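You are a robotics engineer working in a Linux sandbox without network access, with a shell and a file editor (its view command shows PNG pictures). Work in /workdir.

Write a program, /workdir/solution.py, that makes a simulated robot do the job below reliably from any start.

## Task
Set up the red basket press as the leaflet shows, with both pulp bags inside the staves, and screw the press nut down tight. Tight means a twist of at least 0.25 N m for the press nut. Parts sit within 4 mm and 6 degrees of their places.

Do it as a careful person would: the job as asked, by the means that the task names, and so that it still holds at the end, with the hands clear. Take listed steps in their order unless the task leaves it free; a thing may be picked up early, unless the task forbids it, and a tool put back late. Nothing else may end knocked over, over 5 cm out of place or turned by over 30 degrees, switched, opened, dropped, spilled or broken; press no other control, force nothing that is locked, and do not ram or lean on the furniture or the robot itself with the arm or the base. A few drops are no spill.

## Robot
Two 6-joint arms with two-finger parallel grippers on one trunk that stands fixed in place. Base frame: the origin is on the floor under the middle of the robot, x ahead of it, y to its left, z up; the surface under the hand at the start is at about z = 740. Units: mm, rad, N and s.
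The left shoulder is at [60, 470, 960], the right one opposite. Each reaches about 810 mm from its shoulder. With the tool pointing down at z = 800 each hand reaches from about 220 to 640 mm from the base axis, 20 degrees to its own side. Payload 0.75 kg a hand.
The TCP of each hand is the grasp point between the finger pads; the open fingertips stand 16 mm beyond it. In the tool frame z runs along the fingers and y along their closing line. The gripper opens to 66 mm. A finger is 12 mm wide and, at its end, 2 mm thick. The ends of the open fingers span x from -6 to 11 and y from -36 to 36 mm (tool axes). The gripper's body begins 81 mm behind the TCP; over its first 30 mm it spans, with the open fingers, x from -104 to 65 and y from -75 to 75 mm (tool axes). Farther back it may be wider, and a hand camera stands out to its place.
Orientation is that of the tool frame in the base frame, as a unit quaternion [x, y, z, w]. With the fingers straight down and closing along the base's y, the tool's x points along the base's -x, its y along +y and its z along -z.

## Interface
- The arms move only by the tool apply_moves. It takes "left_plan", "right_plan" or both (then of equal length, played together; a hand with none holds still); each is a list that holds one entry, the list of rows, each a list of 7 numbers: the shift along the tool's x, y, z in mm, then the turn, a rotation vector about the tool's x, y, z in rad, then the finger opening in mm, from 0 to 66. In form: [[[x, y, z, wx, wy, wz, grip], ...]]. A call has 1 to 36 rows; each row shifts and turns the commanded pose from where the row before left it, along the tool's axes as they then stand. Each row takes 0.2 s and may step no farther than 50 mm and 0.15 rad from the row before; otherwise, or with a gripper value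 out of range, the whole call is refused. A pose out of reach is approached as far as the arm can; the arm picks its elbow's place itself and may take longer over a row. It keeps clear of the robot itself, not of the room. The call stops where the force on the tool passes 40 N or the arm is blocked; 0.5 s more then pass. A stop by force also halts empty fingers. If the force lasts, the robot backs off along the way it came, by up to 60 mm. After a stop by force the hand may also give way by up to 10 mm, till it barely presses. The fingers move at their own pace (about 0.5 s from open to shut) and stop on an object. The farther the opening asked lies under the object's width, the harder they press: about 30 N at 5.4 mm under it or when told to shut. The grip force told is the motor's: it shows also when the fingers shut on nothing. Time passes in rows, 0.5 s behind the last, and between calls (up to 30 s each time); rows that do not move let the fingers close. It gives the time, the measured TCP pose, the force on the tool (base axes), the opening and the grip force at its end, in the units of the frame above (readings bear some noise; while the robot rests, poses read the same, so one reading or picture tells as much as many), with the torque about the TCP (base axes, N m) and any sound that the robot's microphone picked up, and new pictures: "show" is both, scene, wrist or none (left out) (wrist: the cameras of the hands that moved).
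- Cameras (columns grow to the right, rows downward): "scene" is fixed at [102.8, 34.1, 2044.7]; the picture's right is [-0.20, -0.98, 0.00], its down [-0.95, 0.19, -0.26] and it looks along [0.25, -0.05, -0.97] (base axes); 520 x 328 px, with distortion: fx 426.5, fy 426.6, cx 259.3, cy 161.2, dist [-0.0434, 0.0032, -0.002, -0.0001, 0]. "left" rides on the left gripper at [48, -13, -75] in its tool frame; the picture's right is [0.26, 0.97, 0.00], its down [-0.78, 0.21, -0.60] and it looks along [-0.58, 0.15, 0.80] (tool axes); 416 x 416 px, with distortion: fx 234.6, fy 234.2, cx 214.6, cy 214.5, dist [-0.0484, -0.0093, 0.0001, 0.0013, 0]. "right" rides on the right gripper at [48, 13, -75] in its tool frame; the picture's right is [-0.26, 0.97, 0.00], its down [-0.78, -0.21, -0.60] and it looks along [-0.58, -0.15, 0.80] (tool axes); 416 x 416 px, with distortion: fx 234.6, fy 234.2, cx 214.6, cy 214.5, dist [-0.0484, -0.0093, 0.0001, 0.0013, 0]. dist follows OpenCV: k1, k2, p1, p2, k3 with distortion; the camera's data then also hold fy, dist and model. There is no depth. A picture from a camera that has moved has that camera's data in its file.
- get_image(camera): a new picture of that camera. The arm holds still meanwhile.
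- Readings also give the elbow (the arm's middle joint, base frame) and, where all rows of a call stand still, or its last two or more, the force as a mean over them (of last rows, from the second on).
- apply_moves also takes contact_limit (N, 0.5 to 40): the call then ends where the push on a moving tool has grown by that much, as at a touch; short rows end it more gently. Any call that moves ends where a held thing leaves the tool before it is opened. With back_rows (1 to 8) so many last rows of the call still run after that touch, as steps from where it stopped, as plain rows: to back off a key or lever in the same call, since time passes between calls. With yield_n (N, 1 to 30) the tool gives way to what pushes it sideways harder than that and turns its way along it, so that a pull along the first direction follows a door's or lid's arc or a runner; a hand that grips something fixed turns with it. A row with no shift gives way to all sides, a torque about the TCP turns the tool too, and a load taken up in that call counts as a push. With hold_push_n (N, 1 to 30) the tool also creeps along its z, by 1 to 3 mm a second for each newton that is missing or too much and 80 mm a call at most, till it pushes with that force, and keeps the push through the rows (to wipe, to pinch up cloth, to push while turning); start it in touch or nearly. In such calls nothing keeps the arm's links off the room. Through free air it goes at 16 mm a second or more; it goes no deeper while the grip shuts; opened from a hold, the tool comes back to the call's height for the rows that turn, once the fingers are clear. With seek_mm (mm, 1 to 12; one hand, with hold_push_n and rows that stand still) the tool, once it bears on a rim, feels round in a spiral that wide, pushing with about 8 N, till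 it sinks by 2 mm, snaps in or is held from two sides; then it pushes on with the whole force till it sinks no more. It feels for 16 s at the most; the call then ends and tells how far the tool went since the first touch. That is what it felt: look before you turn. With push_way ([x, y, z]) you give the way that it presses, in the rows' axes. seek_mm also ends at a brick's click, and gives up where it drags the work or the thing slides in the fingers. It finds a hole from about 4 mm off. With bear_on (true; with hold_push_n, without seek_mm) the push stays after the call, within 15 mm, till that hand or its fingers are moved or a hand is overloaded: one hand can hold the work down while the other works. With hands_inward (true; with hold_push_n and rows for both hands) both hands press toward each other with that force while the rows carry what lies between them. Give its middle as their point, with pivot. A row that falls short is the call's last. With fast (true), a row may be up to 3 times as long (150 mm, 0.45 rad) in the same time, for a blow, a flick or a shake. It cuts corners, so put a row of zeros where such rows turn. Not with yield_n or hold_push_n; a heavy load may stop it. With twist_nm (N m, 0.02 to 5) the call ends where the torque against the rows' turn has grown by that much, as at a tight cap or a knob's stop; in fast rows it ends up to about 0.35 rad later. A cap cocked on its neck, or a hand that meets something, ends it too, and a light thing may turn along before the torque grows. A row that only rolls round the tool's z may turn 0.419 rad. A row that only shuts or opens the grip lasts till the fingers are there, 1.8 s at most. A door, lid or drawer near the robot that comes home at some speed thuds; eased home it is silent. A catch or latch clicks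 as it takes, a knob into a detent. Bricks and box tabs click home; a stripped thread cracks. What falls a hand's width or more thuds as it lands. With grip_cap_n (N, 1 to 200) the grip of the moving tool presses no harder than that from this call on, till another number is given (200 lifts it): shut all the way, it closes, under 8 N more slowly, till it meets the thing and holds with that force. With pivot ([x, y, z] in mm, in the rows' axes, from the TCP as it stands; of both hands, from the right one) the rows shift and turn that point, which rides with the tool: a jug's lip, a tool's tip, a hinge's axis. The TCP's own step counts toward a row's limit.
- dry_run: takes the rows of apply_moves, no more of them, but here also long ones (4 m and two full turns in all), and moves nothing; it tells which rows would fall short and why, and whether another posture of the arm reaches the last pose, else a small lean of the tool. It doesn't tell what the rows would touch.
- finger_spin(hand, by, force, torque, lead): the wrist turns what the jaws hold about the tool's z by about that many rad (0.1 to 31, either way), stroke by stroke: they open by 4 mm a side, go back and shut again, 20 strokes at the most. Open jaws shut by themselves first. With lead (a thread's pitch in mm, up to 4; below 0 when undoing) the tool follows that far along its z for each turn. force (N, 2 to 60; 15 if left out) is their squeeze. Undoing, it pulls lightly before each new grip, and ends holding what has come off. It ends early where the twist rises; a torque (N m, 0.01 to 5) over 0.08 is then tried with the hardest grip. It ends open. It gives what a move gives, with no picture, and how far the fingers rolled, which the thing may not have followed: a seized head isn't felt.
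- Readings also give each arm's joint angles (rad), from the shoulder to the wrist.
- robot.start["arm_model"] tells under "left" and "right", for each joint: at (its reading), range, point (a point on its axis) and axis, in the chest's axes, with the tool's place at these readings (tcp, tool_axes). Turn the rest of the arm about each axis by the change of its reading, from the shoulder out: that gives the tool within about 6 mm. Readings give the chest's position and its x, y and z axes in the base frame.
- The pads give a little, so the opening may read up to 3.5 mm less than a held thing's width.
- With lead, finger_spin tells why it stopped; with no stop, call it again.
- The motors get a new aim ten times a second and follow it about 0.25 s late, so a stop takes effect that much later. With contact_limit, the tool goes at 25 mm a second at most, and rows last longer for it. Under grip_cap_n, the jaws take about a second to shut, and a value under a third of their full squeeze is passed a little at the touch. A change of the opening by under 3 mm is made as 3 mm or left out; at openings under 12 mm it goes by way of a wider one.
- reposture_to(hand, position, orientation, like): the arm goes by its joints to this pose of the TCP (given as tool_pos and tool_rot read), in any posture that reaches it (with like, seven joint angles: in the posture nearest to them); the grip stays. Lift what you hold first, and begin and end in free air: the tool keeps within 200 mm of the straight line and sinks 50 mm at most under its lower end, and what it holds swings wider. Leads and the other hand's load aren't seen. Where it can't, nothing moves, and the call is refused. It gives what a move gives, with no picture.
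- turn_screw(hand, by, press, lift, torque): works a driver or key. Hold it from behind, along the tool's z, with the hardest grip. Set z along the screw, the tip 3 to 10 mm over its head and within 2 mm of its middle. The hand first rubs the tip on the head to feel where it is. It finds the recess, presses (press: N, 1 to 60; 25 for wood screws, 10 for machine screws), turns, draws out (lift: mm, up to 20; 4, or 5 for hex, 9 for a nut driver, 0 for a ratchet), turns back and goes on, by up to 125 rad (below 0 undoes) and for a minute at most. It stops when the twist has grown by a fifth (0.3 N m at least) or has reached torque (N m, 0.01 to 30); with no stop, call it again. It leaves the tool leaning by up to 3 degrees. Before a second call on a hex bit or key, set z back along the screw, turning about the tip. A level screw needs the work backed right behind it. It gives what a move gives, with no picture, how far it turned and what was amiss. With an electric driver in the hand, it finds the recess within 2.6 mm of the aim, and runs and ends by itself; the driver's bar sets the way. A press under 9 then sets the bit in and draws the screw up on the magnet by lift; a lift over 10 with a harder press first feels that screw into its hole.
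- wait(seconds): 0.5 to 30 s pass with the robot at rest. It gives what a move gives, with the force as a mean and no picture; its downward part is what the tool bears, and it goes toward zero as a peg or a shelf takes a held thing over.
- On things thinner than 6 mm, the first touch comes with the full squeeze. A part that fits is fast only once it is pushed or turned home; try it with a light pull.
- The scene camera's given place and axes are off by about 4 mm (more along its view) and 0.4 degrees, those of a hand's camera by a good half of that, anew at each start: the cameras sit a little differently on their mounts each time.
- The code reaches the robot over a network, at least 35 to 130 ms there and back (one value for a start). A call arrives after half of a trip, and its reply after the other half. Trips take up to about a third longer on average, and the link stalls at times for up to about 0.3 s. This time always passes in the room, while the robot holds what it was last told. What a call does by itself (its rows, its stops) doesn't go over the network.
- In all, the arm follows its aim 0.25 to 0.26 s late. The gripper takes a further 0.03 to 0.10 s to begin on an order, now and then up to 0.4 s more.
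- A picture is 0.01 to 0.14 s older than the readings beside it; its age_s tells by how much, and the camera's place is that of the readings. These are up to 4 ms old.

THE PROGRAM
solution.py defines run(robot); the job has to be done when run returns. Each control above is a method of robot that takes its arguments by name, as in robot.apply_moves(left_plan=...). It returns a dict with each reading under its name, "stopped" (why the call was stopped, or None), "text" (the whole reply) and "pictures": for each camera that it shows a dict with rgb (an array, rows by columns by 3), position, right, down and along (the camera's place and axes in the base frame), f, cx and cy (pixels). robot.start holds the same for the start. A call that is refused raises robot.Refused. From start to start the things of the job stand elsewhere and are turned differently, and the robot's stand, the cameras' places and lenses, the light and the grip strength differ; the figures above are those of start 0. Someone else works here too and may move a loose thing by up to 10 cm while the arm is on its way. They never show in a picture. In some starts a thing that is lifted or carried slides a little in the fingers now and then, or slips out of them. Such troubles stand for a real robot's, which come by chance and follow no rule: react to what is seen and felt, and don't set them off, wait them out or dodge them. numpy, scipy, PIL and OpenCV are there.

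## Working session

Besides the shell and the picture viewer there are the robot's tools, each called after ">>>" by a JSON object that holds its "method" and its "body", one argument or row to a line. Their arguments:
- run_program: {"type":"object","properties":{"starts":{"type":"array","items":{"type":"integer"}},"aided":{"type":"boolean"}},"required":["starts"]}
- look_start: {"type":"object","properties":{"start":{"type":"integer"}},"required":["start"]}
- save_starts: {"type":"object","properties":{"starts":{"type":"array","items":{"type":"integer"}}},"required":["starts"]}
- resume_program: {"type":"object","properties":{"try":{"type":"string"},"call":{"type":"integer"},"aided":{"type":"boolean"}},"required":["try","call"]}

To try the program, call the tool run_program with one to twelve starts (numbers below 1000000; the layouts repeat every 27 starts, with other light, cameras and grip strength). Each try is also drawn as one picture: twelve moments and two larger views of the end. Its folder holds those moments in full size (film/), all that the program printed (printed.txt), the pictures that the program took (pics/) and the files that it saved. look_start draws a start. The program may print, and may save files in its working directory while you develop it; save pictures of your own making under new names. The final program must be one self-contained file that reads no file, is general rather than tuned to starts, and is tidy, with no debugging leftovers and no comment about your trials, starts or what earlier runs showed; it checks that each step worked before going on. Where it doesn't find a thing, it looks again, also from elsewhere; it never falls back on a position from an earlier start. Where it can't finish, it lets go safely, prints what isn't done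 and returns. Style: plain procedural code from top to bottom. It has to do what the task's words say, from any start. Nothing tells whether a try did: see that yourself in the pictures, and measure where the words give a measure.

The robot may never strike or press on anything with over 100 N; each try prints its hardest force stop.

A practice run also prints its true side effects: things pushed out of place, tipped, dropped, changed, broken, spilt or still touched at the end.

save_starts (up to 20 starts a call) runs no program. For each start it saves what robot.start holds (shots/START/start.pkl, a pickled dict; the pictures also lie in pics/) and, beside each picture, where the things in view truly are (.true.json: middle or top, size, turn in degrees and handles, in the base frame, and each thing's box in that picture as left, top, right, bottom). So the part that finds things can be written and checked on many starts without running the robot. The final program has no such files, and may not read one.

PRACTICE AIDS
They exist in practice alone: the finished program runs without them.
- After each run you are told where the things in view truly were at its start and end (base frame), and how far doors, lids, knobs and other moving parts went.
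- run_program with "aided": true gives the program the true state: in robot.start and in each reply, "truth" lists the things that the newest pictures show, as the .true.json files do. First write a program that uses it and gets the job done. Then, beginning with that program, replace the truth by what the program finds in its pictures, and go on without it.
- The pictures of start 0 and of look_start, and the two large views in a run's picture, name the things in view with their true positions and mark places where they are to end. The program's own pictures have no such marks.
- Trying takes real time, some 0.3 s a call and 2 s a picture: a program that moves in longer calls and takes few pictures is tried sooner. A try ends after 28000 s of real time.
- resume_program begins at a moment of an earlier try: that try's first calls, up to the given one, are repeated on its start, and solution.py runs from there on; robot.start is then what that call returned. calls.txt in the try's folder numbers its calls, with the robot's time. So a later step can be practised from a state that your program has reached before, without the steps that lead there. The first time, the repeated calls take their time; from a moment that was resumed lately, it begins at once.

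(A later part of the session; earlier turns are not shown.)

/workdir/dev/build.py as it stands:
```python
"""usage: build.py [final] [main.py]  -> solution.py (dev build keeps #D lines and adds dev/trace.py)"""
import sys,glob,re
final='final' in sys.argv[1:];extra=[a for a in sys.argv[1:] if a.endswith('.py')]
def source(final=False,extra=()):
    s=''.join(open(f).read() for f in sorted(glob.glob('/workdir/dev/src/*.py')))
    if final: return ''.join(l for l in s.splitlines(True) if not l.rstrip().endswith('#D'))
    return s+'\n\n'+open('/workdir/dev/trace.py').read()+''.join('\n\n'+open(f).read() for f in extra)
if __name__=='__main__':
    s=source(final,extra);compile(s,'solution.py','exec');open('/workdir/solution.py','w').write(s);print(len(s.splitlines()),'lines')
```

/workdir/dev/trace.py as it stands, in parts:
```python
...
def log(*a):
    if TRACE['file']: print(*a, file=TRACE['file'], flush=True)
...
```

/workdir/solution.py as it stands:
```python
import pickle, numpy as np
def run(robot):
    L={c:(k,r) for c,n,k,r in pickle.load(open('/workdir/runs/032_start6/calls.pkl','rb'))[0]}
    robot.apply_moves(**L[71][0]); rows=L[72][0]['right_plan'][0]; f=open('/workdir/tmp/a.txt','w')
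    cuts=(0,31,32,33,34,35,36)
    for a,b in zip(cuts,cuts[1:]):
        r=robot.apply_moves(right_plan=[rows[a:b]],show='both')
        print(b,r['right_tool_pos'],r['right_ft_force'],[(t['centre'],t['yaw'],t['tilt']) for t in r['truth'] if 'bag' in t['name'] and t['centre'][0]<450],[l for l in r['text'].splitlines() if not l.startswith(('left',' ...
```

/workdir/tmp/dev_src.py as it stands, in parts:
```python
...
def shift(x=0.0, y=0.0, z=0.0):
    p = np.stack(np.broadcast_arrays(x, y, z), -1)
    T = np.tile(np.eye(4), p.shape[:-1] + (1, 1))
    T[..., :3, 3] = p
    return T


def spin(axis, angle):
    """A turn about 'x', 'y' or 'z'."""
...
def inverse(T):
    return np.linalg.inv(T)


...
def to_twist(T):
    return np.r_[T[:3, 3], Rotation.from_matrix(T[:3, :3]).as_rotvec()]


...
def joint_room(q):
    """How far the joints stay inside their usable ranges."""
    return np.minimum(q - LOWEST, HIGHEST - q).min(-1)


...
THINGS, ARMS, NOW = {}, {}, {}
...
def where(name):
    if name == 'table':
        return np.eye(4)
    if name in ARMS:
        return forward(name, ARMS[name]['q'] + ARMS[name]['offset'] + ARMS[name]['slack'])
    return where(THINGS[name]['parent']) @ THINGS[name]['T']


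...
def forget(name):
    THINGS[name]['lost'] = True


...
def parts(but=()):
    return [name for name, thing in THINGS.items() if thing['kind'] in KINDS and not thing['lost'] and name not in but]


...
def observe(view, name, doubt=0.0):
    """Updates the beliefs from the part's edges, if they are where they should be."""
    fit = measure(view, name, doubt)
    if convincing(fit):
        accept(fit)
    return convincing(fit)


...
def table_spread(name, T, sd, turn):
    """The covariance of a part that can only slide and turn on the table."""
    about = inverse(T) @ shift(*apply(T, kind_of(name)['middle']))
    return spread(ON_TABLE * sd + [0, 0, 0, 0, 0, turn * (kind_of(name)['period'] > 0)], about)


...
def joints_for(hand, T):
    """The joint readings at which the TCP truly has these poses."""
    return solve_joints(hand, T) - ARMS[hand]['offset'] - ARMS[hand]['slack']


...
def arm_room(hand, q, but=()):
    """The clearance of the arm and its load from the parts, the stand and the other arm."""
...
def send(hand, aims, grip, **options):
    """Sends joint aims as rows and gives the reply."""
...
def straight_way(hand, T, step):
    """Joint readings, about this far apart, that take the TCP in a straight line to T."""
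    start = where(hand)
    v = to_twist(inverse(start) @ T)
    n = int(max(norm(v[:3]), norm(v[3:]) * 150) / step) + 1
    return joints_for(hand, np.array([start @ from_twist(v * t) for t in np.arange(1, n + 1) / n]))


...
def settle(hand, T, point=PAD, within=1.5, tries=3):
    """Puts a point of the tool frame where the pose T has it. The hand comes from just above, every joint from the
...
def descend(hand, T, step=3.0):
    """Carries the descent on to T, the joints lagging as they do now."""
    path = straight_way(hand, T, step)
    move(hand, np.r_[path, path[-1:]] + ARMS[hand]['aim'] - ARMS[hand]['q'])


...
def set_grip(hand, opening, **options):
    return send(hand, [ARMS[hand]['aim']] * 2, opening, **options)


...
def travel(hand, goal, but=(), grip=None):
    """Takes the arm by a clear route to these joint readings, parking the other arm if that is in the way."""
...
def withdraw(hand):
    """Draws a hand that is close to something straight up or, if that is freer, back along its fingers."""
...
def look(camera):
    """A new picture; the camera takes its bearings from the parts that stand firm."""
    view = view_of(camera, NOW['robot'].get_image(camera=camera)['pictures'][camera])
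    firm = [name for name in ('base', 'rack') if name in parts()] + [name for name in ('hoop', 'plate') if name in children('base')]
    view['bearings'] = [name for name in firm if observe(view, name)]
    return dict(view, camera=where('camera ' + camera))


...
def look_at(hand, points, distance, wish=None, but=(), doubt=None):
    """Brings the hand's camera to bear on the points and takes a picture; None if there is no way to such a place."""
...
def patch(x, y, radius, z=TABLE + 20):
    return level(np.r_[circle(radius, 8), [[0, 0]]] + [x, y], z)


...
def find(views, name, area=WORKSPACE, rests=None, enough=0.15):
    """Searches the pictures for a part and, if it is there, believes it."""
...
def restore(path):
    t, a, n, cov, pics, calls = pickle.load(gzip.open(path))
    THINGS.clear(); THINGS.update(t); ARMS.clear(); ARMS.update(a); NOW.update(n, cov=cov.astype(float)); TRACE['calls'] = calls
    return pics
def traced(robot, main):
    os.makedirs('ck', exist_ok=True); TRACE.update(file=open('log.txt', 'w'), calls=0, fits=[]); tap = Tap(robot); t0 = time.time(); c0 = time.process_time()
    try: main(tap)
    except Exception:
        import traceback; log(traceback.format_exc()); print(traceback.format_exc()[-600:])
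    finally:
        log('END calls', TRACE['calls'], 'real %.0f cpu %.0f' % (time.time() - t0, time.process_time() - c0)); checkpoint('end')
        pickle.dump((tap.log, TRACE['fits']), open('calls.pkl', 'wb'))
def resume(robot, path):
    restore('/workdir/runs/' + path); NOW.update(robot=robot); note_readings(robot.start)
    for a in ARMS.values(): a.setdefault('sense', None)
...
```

>>> {"method": "resume_program", "body": {
  "try": "032_start6",
  "call": 70,
  "aided": true
}}

```text
start 6: the program ran to its end; ended at 197 s after 7 calls; force stops 0; side effects: none; picture: runs/034_start6/film.png
truly, at the start (base frame, mm): oak stave middle [411.0, 274.0, 803.0], turned -95.0 degrees; oak stave middle [406.0, 224.0, 803.0], turned -95.0 degrees; oak stave middle [402.0, 175.0, 803.0], turned -95.0 degrees; oak stave middle [477.0, 268.0, 803.0], turned -95.0 degrees; oak stave middle [472.0, 219.0, 803.0], turned -95.0 degrees; oak stave middle [468.0, 169.0, 803.0], turned -95.0 degrees; oak stave middle [542.0, 263.0, 803.0], turned -95.0 degrees; oak stave middle [538.0, 213.0, 803.0], turned -95.0 degrees; oak stave middle [534.0, 163.0, 803.0], turned -95.0 degrees; oak stave middle [608.0, 257.0, 803.0], turned -95.0 degrees; oak stave middle [604.0, 207.0, 803.0], turned -95.0 degrees; oak stave middle [599.0, 157.0, 803.0], turned -95.0 degrees; pulp bag middle [337.0, 231.0, 775.0], turned 92.0 degrees; pulp bag middle [380.0, -17.0, 775.0], turned -116.0 degrees; iron hoop middle [556.0, -260.0, 751.0], turned -170.0 degrees; pressing plate middle [356.0, -205.0, 765.0], turned -158.0 degrees
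truly, at the end (base frame, mm): oak stave middle [411.0, 274.0, 803.0], turned -95.0 degrees; oak stave middle [406.0, 224.0, 803.0], turned -95.0 degrees; oak stave middle [402.0, 175.0, 803.0], turned -95.0 degrees; oak stave middle [477.0, 268.0, 803.0], turned -95.0 degrees; oak stave middle [472.0, 219.0, 803.0], turned -95.0 degrees; oak stave middle [468.0, 169.0, 803.0], turned -95.0 degrees; oak stave middle [542.0, 263.0, 803.0], turned -95.0 degrees; oak stave middle [538.0, 213.0, 803.0], turned -95.0 degrees; oak stave middle [534.0, 163.0, 803.0], turned -95.0 degrees; oak stave middle [608.0, 257.0, 803.0], turned -95.0 degrees; oak stave middle [604.0, 207.0, 803.0], turned -95.0 degrees; oak stave middle [599.0, 157.0, 803.0], turned -95.0 degrees; pulp bag middle [548.0, -53.0, 805.0], turned -94.0 degrees; pulp bag middle [338.0, -102.0, 759.0], turned -113.0 degrees; iron hoop middle [556.0, -260.0, 751.0], turned -170.0 degrees; pressing plate middle [356.0, -205.0, 765.0], turned -158.0 degrees
```

```bash
cut -c1-220 /workdir/tmp/a.txt
```

```text
31 [334.4, -96.8, 871.1] [-2.5, -3.5, 0.6] [([285.0, -75.0, 775.0], -136.0, 0)] []
32 [323.2, -84.9, 856.7] [-3.0, -3.4, -0.1] [([292.0, -78.0, 776.0], -134.0, 3)] []
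33 [310.9, -74.2, 843.7] [-2.8, -3.9, 0.3] [([338.0, -102.0, 759.0], -113.0, 90)] []
34 [305.1, -70.5, 837.9] [-1.9, -4.1, 0.5] [([338.0, -102.0, 759.0], -113.0, 90)] []
35 [301.6, -66.5, 834.7] [-2.4, -3.8, 0.2] [([338.0, -102.0, 759.0], -113.0, 90)] []
36 [299.9, -64.8, 832.7] [-2.3, -5.1, 0.7] [([338.0, -102.0, 759.0], -113.0, 90)] []
```

```bash
cd /workdir; export OMP_NUM_THREADS=1 OPENBLAS_NUM_THREADS=1; cat > dev/m7.py <<'EOF'
def main(robot):
    resume(robot,'032_start6/ck/mishap0073.gz'); h='right'; name='bag 0'; forget(name); NOW['unknown up to']=TABLE+50
    withdraw(h)
    v=look_at(h,patch(338,-102,60),250,(0,-.1,0),parts())
    lying=shift(z=-8.2)@spin('y',-PI/2)
    print(find([v],name,(280,400,-160,-40),[lying])); observe(v,name); NOW['unknown up to']=0
    for cap,tilt in ((15,0),(200,0)):
        G=[shift(30.9-1,0,35)@spin('y',-PI/2)@spin('z',s)@shift(-6,0,-16) for s in (0,PI)]
        g=max(G,key=lambda g:joint_room(joints_for(h,where(name)@g)))
        travel(h,joints_for(h,shift(z=40)@where(name)@g),grip=66); observe(look(h),name)
        settle(h,shift(z=20)@where(name)@g,within=1); descend(h,shift(z=-4)@where(name)@g,5)
        log('over',to_twist(inverse(where(name)@g)@where(h)))
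        set_grip(h,0,grip_cap_n=cap); set_grip(h,0); print(cap,'gap',ARMS[h]['gap'],NOW['reply'][h+'_grasp_force']); look(h)
        send(h,straight_way(h,shift(z=40)@where(h),8),0); print('lifted',ARMS[h]['gap'],NOW['reply']['stopped'],NOW['reply'][h+'_ft_force']); look(h)
        if ARMS[h]['gap']>30: break
        set_grip(h,66); observe(look(h),name,table_spread(name,where(name),8,.1))
def run(robot): traced(robot, main)
EOF
python dev/build.py dev/m7.py
```

```text
2025 lines
```

>>> {"method": "resume_program", "body": {
  "try": "032_start6",
  "call": 73
}}

```text
start 6: the program ran to its end; ended at 230 s after 26 calls; force stops 0; side effects: none; picture: runs/035_start6/film.png
truly, at the start (base frame, mm): oak stave middle [411.0, 274.0, 803.0], turned -95.0 degrees; oak stave middle [406.0, 224.0, 803.0], turned -95.0 degrees; oak stave middle [402.0, 175.0, 803.0], turned -95.0 degrees; oak stave middle [477.0, 268.0, 803.0], turned -95.0 degrees; oak stave middle [472.0, 219.0, 803.0], turned -95.0 degrees; oak stave middle [468.0, 169.0, 803.0], turned -95.0 degrees; oak stave middle [542.0, 263.0, 803.0], turned -95.0 degrees; oak stave middle [538.0, 213.0, 803.0], turned -95.0 degrees; oak stave middle [534.0, 163.0, 803.0], turned -95.0 degrees; oak stave middle [608.0, 257.0, 803.0], turned -95.0 degrees; oak stave middle [604.0, 207.0, 803.0], turned -95.0 degrees; oak stave middle [599.0, 157.0, 803.0], turned -95.0 degrees; pulp bag middle [337.0, 231.0, 775.0], turned 92.0 degrees; pulp bag middle [380.0, -17.0, 775.0], turned -116.0 degrees; iron hoop middle [556.0, -260.0, 751.0], turned -170.0 degrees; pressing plate middle [356.0, -205.0, 765.0], turned -158.0 degrees
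truly, at the end (base frame, mm): oak stave middle [411.0, 274.0, 803.0], turned -95.0 degrees; oak stave middle [406.0, 224.0, 803.0], turned -95.0 degrees; oak stave middle [402.0, 175.0, 803.0], turned -95.0 degrees; oak stave middle [477.0, 268.0, 803.0], turned -95.0 degrees; oak stave middle [472.0, 219.0, 803.0], turned -95.0 degrees; oak stave middle [468.0, 169.0, 803.0], turned -95.0 degrees; oak stave middle [542.0, 263.0, 803.0], turned -95.0 degrees; oak stave middle [538.0, 213.0, 803.0], turned -95.0 degrees; oak stave middle [534.0, 163.0, 803.0], turned -95.0 degrees; oak stave middle [608.0, 257.0, 803.0], turned -95.0 degrees; oak stave middle [604.0, 207.0, 803.0], turned -95.0 degrees; oak stave middle [599.0, 157.0, 803.0], turned -95.0 degrees; pulp bag middle [548.0, -53.0, 805.0], turned -94.0 degrees; pulp bag middle [336.0, -103.0, 759.0], turned -113.0 degrees; iron hoop middle [556.0, -260.0, 751.0], turned -170.0 degrees; pressing plate middle [356.0, -205.0, 765.0], turned -158.0 degrees
True
15 gap 63.8 14.2
lifted 8.7 stopped in row 4 (right hand): the held thing left the tool; the commanded pose is now the measured one [1.2, -0.2, 0.1]
200 gap 64.9 25.2
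lifted 0.0 stopped in row 4 (right hand): the held thing left the tool; the commanded pose is now the measured one [0.6, 0.7, -2.2]
```

```bash
cd /workdir; for s in 10 12 15 21; do echo "== $s"; awk '/STEP screwing/,0' runs/032_start$s/log.txt | grep -E "TURNING|WRENCH|MISHAP|NUT|STROKE" | sed 's/  */ /g; s/\[ /[/g; s/np.float64//g; s/stopped in row.*/STOP/' | cut -c1-100 | (head -1; tail -n 16); done
```

```text
== 10
TURNING [('left', (15.4), 65, -60), ('right', (4.3), 40, 45)]
== 12
TURNING [('left', (inf), 20, 0), ('right', (2.7), 30, 30)]
== 15
TURNING [('left', (8.1), 50, -45), ('right', (inf), 20, 0)]
== 21
TURNING [('left', (7.8), 45, -45), ('right', (inf), 20, 0)]
```

```bash
cd /workdir; for s in 10 12 15 21; do echo "== $s"; awk '/STEP screwing/,0' runs/032_start$s/log.txt | grep -E "TURNING|WRENCH|MISHAP|NUT|STROKE" | sed 's/  */ /g; s/\[ /[/g; s/np.float64//g; s/stopped in row.*/STOP/' | cut -c1-90 > tmp/a.txt; grep -B4 -A13 -m2 TURNING tmp/a.txt | tail -n 18; done
```

```text
== 10
STROKE 23 -82 [0.04, 0.03, 0.32] 27.3 None
NUT True [-0.02 -0.13 179.96 -0.22 -0.13 -39.76]
STROKE 24 -27 [0.02, -0.18, -0.44] 25.6 STOP
NUT True [0.05 -0.2 179.89 -0.26 0.06 43.91]
TURNING [('left', (6.7), 60, -46), ('right', (1.5), 55, 44)]
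NUT True [0.33 0.08 179.97 -0.06 0.11 44.21]
WRENCH True 56.1 [-0.06, 0.0, -0.04] STOP
NUT True [0.25 0.01 180.02 -0.23 0.24 43.34]
NUT True [0.44 0.11 179.82 -0.07 0.23 43.42]
WRENCH True 56.7 [-0.34, -0.36, 0.59] None
NUT True [-0.02 -0.11 180.08 -0.12 0.25 40.46]
MISHAP #807 the right arm has no clear way
TURNING [('left', (5.1), 60, -50), ('right', (1.4), 55, 40)]
MISHAP #810 the right arm has no clear way
TURNING [('left', (5.7), 60, -49), ('right', (1.4), 55, 41)]
NUT True [0.35 0.07 179.82 -0.09 -0.05 40.36]
WRENCH True 56.4 [0.31, 0.22, 0.18] None
NUT True [-0.02 -0.11 180.14 -0.22 0.36 39.77]
== 12
STROKE 6 -91 [0.29, -0.11, 0.08] 27.3 None
STROKE 7 -90 [0.16, 0.09, 0.13] 27.3 None
NUT True [0.15 -0.26 186.71 0.05 -0.13 -60.41]
--
STROKE 22 -90 [0.18, 0.08, 0.08] 27.3 None
NUT True [0.14 -0.19 180.17 -0.03 -0.09 -59.88]
STROKE 23 -41 [-0.05, -0.01, -0.32] 25.4 STOP
NUT True [-0.03 -0.24 180.23 0.07 0.01 8.82]
TURNING [('left', (inf), 0, 9), ('right', (1.4), 55, 9)]
NUT True [0.1 -0.12 180.08 0.15 -0.15 8.93]
WRENCH True 56.1 [0.1, 0.06, 0.1] STOP
NUT True [-0.07 -0.22 180.2 -0.04 0.07 4.57]
NUT True [-0.1 -0.14 180.12 -0.01 -0.04 4.93]
WRENCH True 56.3 [0.05, -0.03, -0.02] STOP
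NUT True [-0.13 -0.2 180.14 -0.13 0.26 3.94]
NUT True [-0.01 -0.16 180.06 -0.13 -0.03 3.9 ]
WRENCH True 56.1 [0.23, 0.12, 0.1] STOP
NUT True [-0.25 -0.22 180.04 -0.26 0.66 2.51]
== 15
STROKE 26 -88 [-0.01, 0.15, 0.21] 27.1 None
NUT True [-0.25 -0.08 179.83 0.03 -0.08 -129.93]
STROKE 27 -36 [-0.03, -0.04, 0.19] 25.7 STOP
NUT False [0. 0. 179.65 0. 0. -76.38]
TURNING [('left', (2.2), 60, -45), ('right', (10.0), 60, 45)]
NUT True [-0.08 0.09 180.25 -0.06 0.06 -44.99]
WRENCH True 55.8 [0.06, -0.07, -0.06] STOP
NUT True [-0.05 0.06 180.23 -0.09 -0.42 -46.1 ]
NUT True [-0.05 0.06 180.24 0.05 -0.2 -47.43]
WRENCH True 56.1 [-0.01, -0.06, -0.22] STOP
NUT True [-0.04 -0.04 180.24 -0.06 -0.45 -49.51]
MISHAP #860 the left arm has no clear way
TURNING [('left', (2.2), 60, -51), ('right', (9.0), 60, 39)]
MISHAP #863 the left arm has no clear way
TURNING [('left', (2.1), 60, -51), ('right', (10.0), 60, 39)]
NUT True [-0.04 0.11 180.06 -0.03 -0.2 -50.94]
WRENCH True 55.4 [0.01, -0.05, -0.2] STOP
NUT True [0.01 0.04 180.15 0.03 -0.04 -50.83]
== 21
STROKE 24 -90 [0.03, -0.04, 0.19] 26.9 None
NUT True [0.12 0.04 180.21 -0.38 0.1 -128.1 ]
STROKE 25 -33 [-0.08, -0.08, 0.28] 25.4 STOP
NUT True [0.15 -0.04 180.21 -0.3 0.1 -45.29]
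TURNING [('left', (2.4), 60, -45), ('right', (inf), 0, -45)]
NUT True [0.07 -0. 180.68 0.06 0.08 -44.96]
WRENCH True 56.2 [-0.04, 0.03, -0.03] STOP
NUT True [0.03 0.01 180.2 -0.28 -0.31 -51.84]
MISHAP #1163 the left arm has no clear way
TURNING [('left', (2.2), 60, -52), ('right', (14.6), 60, 38)]
NUT True [0.01 0.13 180.28 -0.12 -0. -52.95]
WRENCH True 57.3 [-0.05, -0.07, 0.66] None
NUT False [0. 0. 180.28 0. 0. -52.95]
NUT False [0. 0. 180.28 0. 0. -52.95]
MISHAP #1179 the nut is not on the spindle
TURNING [('left', (2.4), 60, -55), ('right', (inf), 0, -55)]
NUT False [0. 0. 179.68 0. 0. -55.41]
MISHAP #1185 the nut is not on the spindle
```

```bash
cd /workdir; export OMP_NUM_THREADS=1 OPENBLAS_NUM_THREADS=1; awk '/MISHAP #1163/,/MISHAP #1185/' runs/032_start21/log.txt | grep -vE "fit (left|right|scene) (rack|hoop|plate)|CHECKP" | sed 's/  */ /g; s/\[ /[/g' | cut -c1-130 | head -36; python dev/ov.py 032_start21 -s 1 -c 4 $(grep -oE "picture #[0-9]+" runs/032_start21/log.txt | cut -d'#' -f2 | awk '$1>1163 && $1<1186' | head -4)
```

```text
MISHAP #1163 the left arm has no clear way
 move#1164 right 29 lag [16.9 -2. -28.8 12. 3.9 -1.2] at [537.4 -36. 943.1] F [-5.2 -3.2 0.4] gap 35.5 
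 picture #1165 ['right']
 fit right base n=85 sh=0.09 m=0.42 s=2.7 [2.13 0.91 0.84 0.14 -0.2 -0.19] sw 0.01 NO
 fit right nut n=65 sh=0.24 m=0.71 s=0.8 [2.3 -0.34 0.37 0.5 -0.44 -0.3 ] sw 0.08 
TURNING [('left', np.float64(2.2), 60, -52), ('right', np.float64(14.6), 60, 38)]
 move#1166 right 28 lag [10.8 7.7 -21. -23.5 15. 22.8] at [309.6 -495.9 1087.7] F [1.7 0. 1.1] gap 35.5 
 travel left 3 [-0.81 0.44 1.63 1.5 0.14 -1.6 ]
 move#1167 left 24 lag [5.9 12.2 2.7 -24. -8.5 29.6] at [519.2 60.7 963.3] F [0.2 0.6 1.5] gap 65.9 
 picture #1168 ['left']
 fit left base None
 fit left nut n=250 sh=0.45 m=0.71 s=0.9 [-0.29 0.44 -0.48 -0.08 -0.03 -0.75] sw 0.12 
NUT True [0.01 0.13 180.28 -0.12 -0. -52.95]
 move#1169 left 7 lag [3. 7.3 7.5 4.4 0.9 -8.3] at [518.7 62.5 952. ] F [-0.8 1. 1. ] gap 65.9 
 settle left 0 [0.51 -0.04 3.72]
 move#1170 left 7 lag [3. 10.1 2.9 -48.1 -6.6 46.7] at [520. 63.8 957.4] F [0.4 0.5 0.1] gap 65.9 
 settle left 1 [-0.83 -1.33 -1.66]
 move#1171 left 7 lag [3.4 8.3 3. -1.3 -3.2 6.3] at [518.6 62.4 954.4] F [-1.1 1.2 -0.7] gap 65.9 
 settle left 2 [0.68 0.1 1.29]
 move#1172 left 4 lag [2.5 11.2 6.5 23.8 5.1 -31.7] at [519.1 61.4 942.2] F [0.3 -0.7 1.9] gap 65.9 
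 move#1173 left 2 lag [1.1 11.4 9.3 80.6 2.1 -82.1] at [520.1 62.9 942.1] F [0.5 -2.5 2.7] gap 55.8 
 move#1174 left 11 lag [32.9 4.9 -7.4 -4.2 2.2 22.4] at [505.5 48.9 942.3] F [0.6 -7.4 -2. ] gap 57.3 {'twist_nm': 0.6} 
WRENCH True 57.3 [-0.05, -0.07, 0.66] None
 move#1175 left 2 lag [33.9 4.2 -6.2 -5.9 3. 24.6] at [505.5 48.4 942.3] F [0.4 -0.1 1.7] gap 65.9 
 picture #1176 ['left']
 fit left base None
 fit left nut n=139 sh=0.28 m=0.25 s=5.6 [-0.48 1. -2.67 0.12 -0.11 12.14] sw -0.04 NO
NUT False [0. 0. 180.28 0. 0. -52.95]
 move#1177 left 8 lag [3.1 -17.6 -7.5 7.4 5.3 -0.5] at [506.5 48.4 980.1] F [1.5 -0.2 -1. ] gap 65.9 
 travel left 3 [-0.8 0.44 1.63 1.38 0.12 -1.48]
 move#1178 left 10 lag [-56.1 71.1 93.4 1461.3 -138.4 -1557.8] at [508.5 66.2 989.3] F [0.7 -1. 0.9] gap 65.9 
 picture #1179 ['left']
 fit left base None
 fit left nut n=197 sh=0.45 m=0.27 s=7.8 [-0.69 -1.26 -2.93 -0.14 -0.22 -4.06] sw 0.19 NO
NUT False [0. 0. 180.28 0. 0. -52.95]
MISHAP #1179 the nut is not on the spindle
```

View /workdir/tmp/m.png

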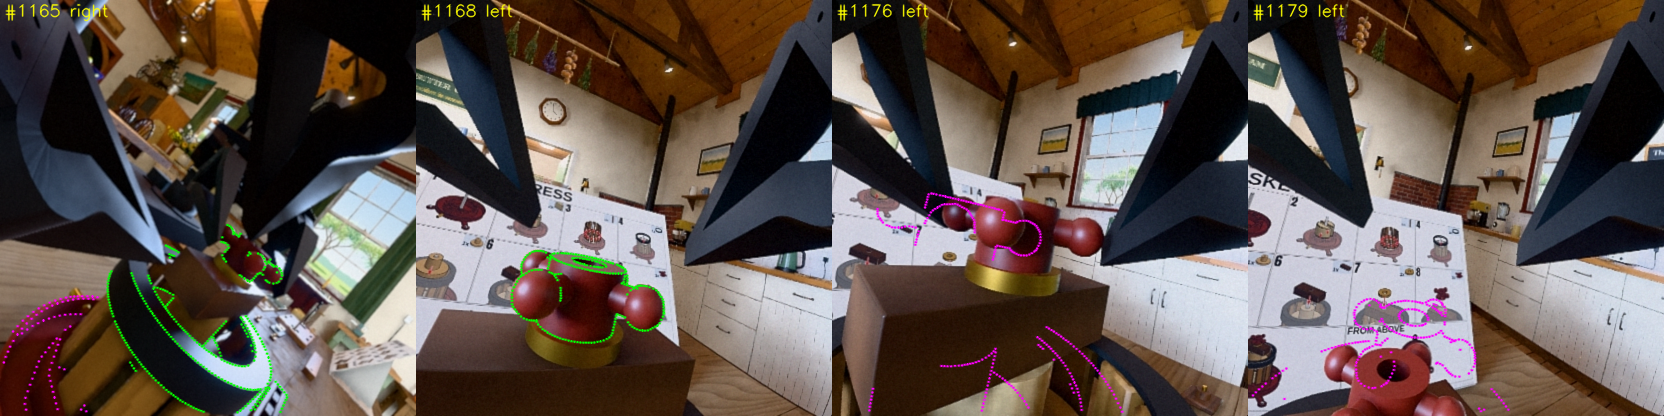

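```bash
cd /workdir; export OMP_NUM_THREADS=1 OPENBLAS_NUM_THREADS=1; cat > dev/v9.py <<'EOF'
exec(open('/workdir/dev/dl.py').read())
for run,c,h in (('032_start10',807,'right'),('032_start15',860,'left'),('032_start21',1163,'left')):
    restore('/workdir/runs/%s/ck/mishap%04d.gz'%(run,c))
    l=[l for l in open('/workdir/runs/%s/log.txt'%run) if 'None [' in l and 'travel' in l][0]; goal=np.array(l.split('[')[1].split(']')[0].split(),float); q=ARMS[h]['q']
    print(run,q,goal,arm_room(h,np.linspace(q,goal,8)))
EOF
python dev/v9.py; for s in 15 21; do awk '/STEP the block/,/STEP the washer/' runs/032_start$s/log.txt | grep -E "PLAN|^== +(poised|pushed|down|seated|sighted)|MISHAP|fit .* block" | sed 's/  */ /g; s/\[ /[/g; s/ sd .*//' | cut -c1-90 | awk '/pushed/{l=$0;next}{if(l)print l;l="";print}' | tail -n +4 | head -$((s==15?40:26)); done
```

```text
032_start10 [ 0.78  0.39  1.75  0.56  0.03 -0.5 ] [ 0.7   0.36  1.69  1.07  0.29 -1.18] [ 2.17  1.43 -0.16 -0.77 -0.58  0.19  1.42  5.82]
032_start15 [-0.8   0.51  1.61  1.69  0.13 -1.74] [-0.83  0.47  1.59  1.4   0.24 -1.48] [2.08 2.08 1.84 1.68 1.61 2.85 4.18 4.86]
032_start21 [-0.78  0.48  1.64  1.82  0.06 -1.9 ] [-0.81  0.44  1.63  1.44  0.14 -1.55] [1.96 1.96 2.16 2.41 2.12 1.98 2.27 2.3 ]
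 fit right block n=298 sh=0.96 m=0.79 s=0.6 [-0.14 -0.18 -1.93 -0.19 -0.13 -0.17] sw -0.07
PLAN #525 block right held cost 7.9 t50 z19 w35
 fit right block n=292 sh=0.94 m=0.73 s=0.2 [-0.07 0.19 -0.06 -0.09 0.28 0.05] sw 0.01 
 fit right block n=291 sh=0.94 m=0.73 s=0.2 [-0.07 0.21 -0.07 -0.09 0.28 0.07] sw 0.02 
 fit right block n=292 sh=0.95 m=0.72 s=0.0 [0.01 0.06 -0.03 0. -0.03 0.03] sw 0.03 
== sighted [0.4 0.4 47.4 0.1 -0.5 0.1]
== poised [0.3 0.3 48.9 0.3 -0.4 0.3]
== pushed [0.8 0.2 38.9 0.8 -1.2 0.1]
 fit right block n=293 sh=0.95 m=0.73 s=1.2 [-0.01 -0.31 0.11 -0.9 0.01 -0.08] sw 0.03 
== sighted [-0.8 -0.6 44.5 -1.1 0.3 -0. ]
== poised [-0.6 -0.7 44. 0.1 -0.3 0.4]
== pushed [-0.9 -0.4 33.2 0.3 -0.2 0.1]
 fit right block n=297 sh=0.96 m=0.73 s=0.0 [-0. -0.01 0. -0.01 -0.04 0.02] sw 0.03 
== sighted [0.2 -0.2 42. -0.2 0.1 0. ]
== poised [0. 0.9 41.7 0.2 0.3 -0.2]
== pushed [-1.8 3.2 41.6 0.6 -0.3 0. ]
MISHAP #560 the block would not go in
PLAN #563 block right held cost 6.5 t51 z19 w35
 fit right block n=291 sh=0.94 m=0.74 s=0.0 [0.01 -0.07 0.05 -0.12 -0.03 -0.02] sw 0.01 
 fit right block n=291 sh=0.94 m=0.74 s=0.0 [0. -0.08 0.05 -0.12 -0.03 -0.02] sw 0.01 
 fit right block n=294 sh=0.95 m=0.75 s=0.0 [0.02 0.02 -0.02 -0.02 -0.05 -0.01] sw 0.03 
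== sighted [-0.3 -0.4 45.1 -0.1 -0.1 0.1]
== poised [-0.7 0.5 47.3 0.4 -0.1 0.3]
== pushed [-0.6 0.5 43.9 0.7 -0.9 0.3]
 fit right block n=293 sh=0.95 m=0.76 s=0.1 [0.01 -0.05 0.02 -0.26 -0.01 -0. ] sw 0.03 
== sighted [0.1 -0.8 45.2 -0.4 0.2 0.2]
== poised [1.6 -2.4 43.6 0. 0. 0.2]
== pushed [0.9 -1.2 29.8 0.3 -0. 0.2]
== down [0.4 0. 9.1 0.4 0. 0.2]
 fit right block n=112 sh=0.43 m=0.50 s=1.5 [1.31 -0.62 -0.26 0.46 -0.11 0.21] sw -0.08 
== seated [1.3 -0.6 -0.2 0.4 -0.1 0.2]
 fit right block n=210 sh=1.00 m=0.79 s=6.1 [-0.56 2.79 -1.52 -0.69 0.47 0.89] sw 0.37 
PLAN #808 block right held cost 3.9 t61 z21 w35
 fit right block n=272 sh=0.92 m=0.77 s=23.1 [0.18 0.42 -2.76 3.76 -0.94 -0.57] sw 0.03 
 fit right block n=270 sh=0.92 m=0.77 s=3.4 [0.2 0.46 -2.76 3.76 -0.94 -0.59] sw 0.04 
 fit right block n=269 sh=0.91 m=0.73 s=0.2 [-0.03 0.09 -0.12 0.08 -0.03 0.05] sw 0.05 
== sighted [-0.2 -0.8 41.4 -0.1 0.2 0.1]
== poised [0. 1. 45.5 0.2 0.2 -0. ]
== pushed [-0. 0.9 36.7 0.8 -0.4 -0. ]
 fit right block n=263 sh=0.89 m=0.76 s=1.8 [0.07 -0.5 0.17 -1.07 0.06 -0.17] sw 0.03 
== sighted [-1.6 -0.1 49.4 -1. 0.1 0.1]
== poised [-0.2 -1.1 43.1 0.1 -0.2 0.4]
== pushed [0.5 -1.8 35.5 0.2 -0.5 0.2]
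 fit right block n=269 sh=0.91 m=0.71 s=0.1 [-0.03 0.05 -0.06 0.16 -0.07 0.12] sw 0.03 
== sighted [-1. 0.6 40.5 -0. 0.3 0.2]
== poised [-0.2 1.4 50.4 0.4 -0.2 0.3]
== pushed [-1. 4.9 41.4 1.5 -0.6 0.1]
MISHAP #848 the block would not go in
PLAN #850 block right held cost 6.4 t58 z23 w35
 fit right block n=270 sh=0.92 m=0.76 s=0.1 [0.03 -0.05 0.01 -0.23 -0.02 -0.03] sw 0.03 
 fit right block n=270 sh=0.92 m=0.76 s=0.0 [0.03 -0.04 0. -0.23 -0.02 -0.03] sw 0.04 
 fit right block n=269 sh=0.91 m=0.74 s=0.1 [0.04 -0. 0.03 0.04 0.01 -0.08] sw 0.03 
== sighted [0.1 1.3 44.8 0.1 -0.1 -0.1]
== poised [0.4 -0.4 46.2 0.1 -0.2 -0.1]
== pushed [0.4 -1.1 33.4 0.2 -0.4 0.3]
 fit right block n=267 sh=0.90 m=0.74 s=0.6 [-0.02 -0.27 0.01 -0.67 -0.03 0.01] sw 0.03 
== sighted [1.7 -0.4 54.6 -0.2 -0.8 -0.2]
```

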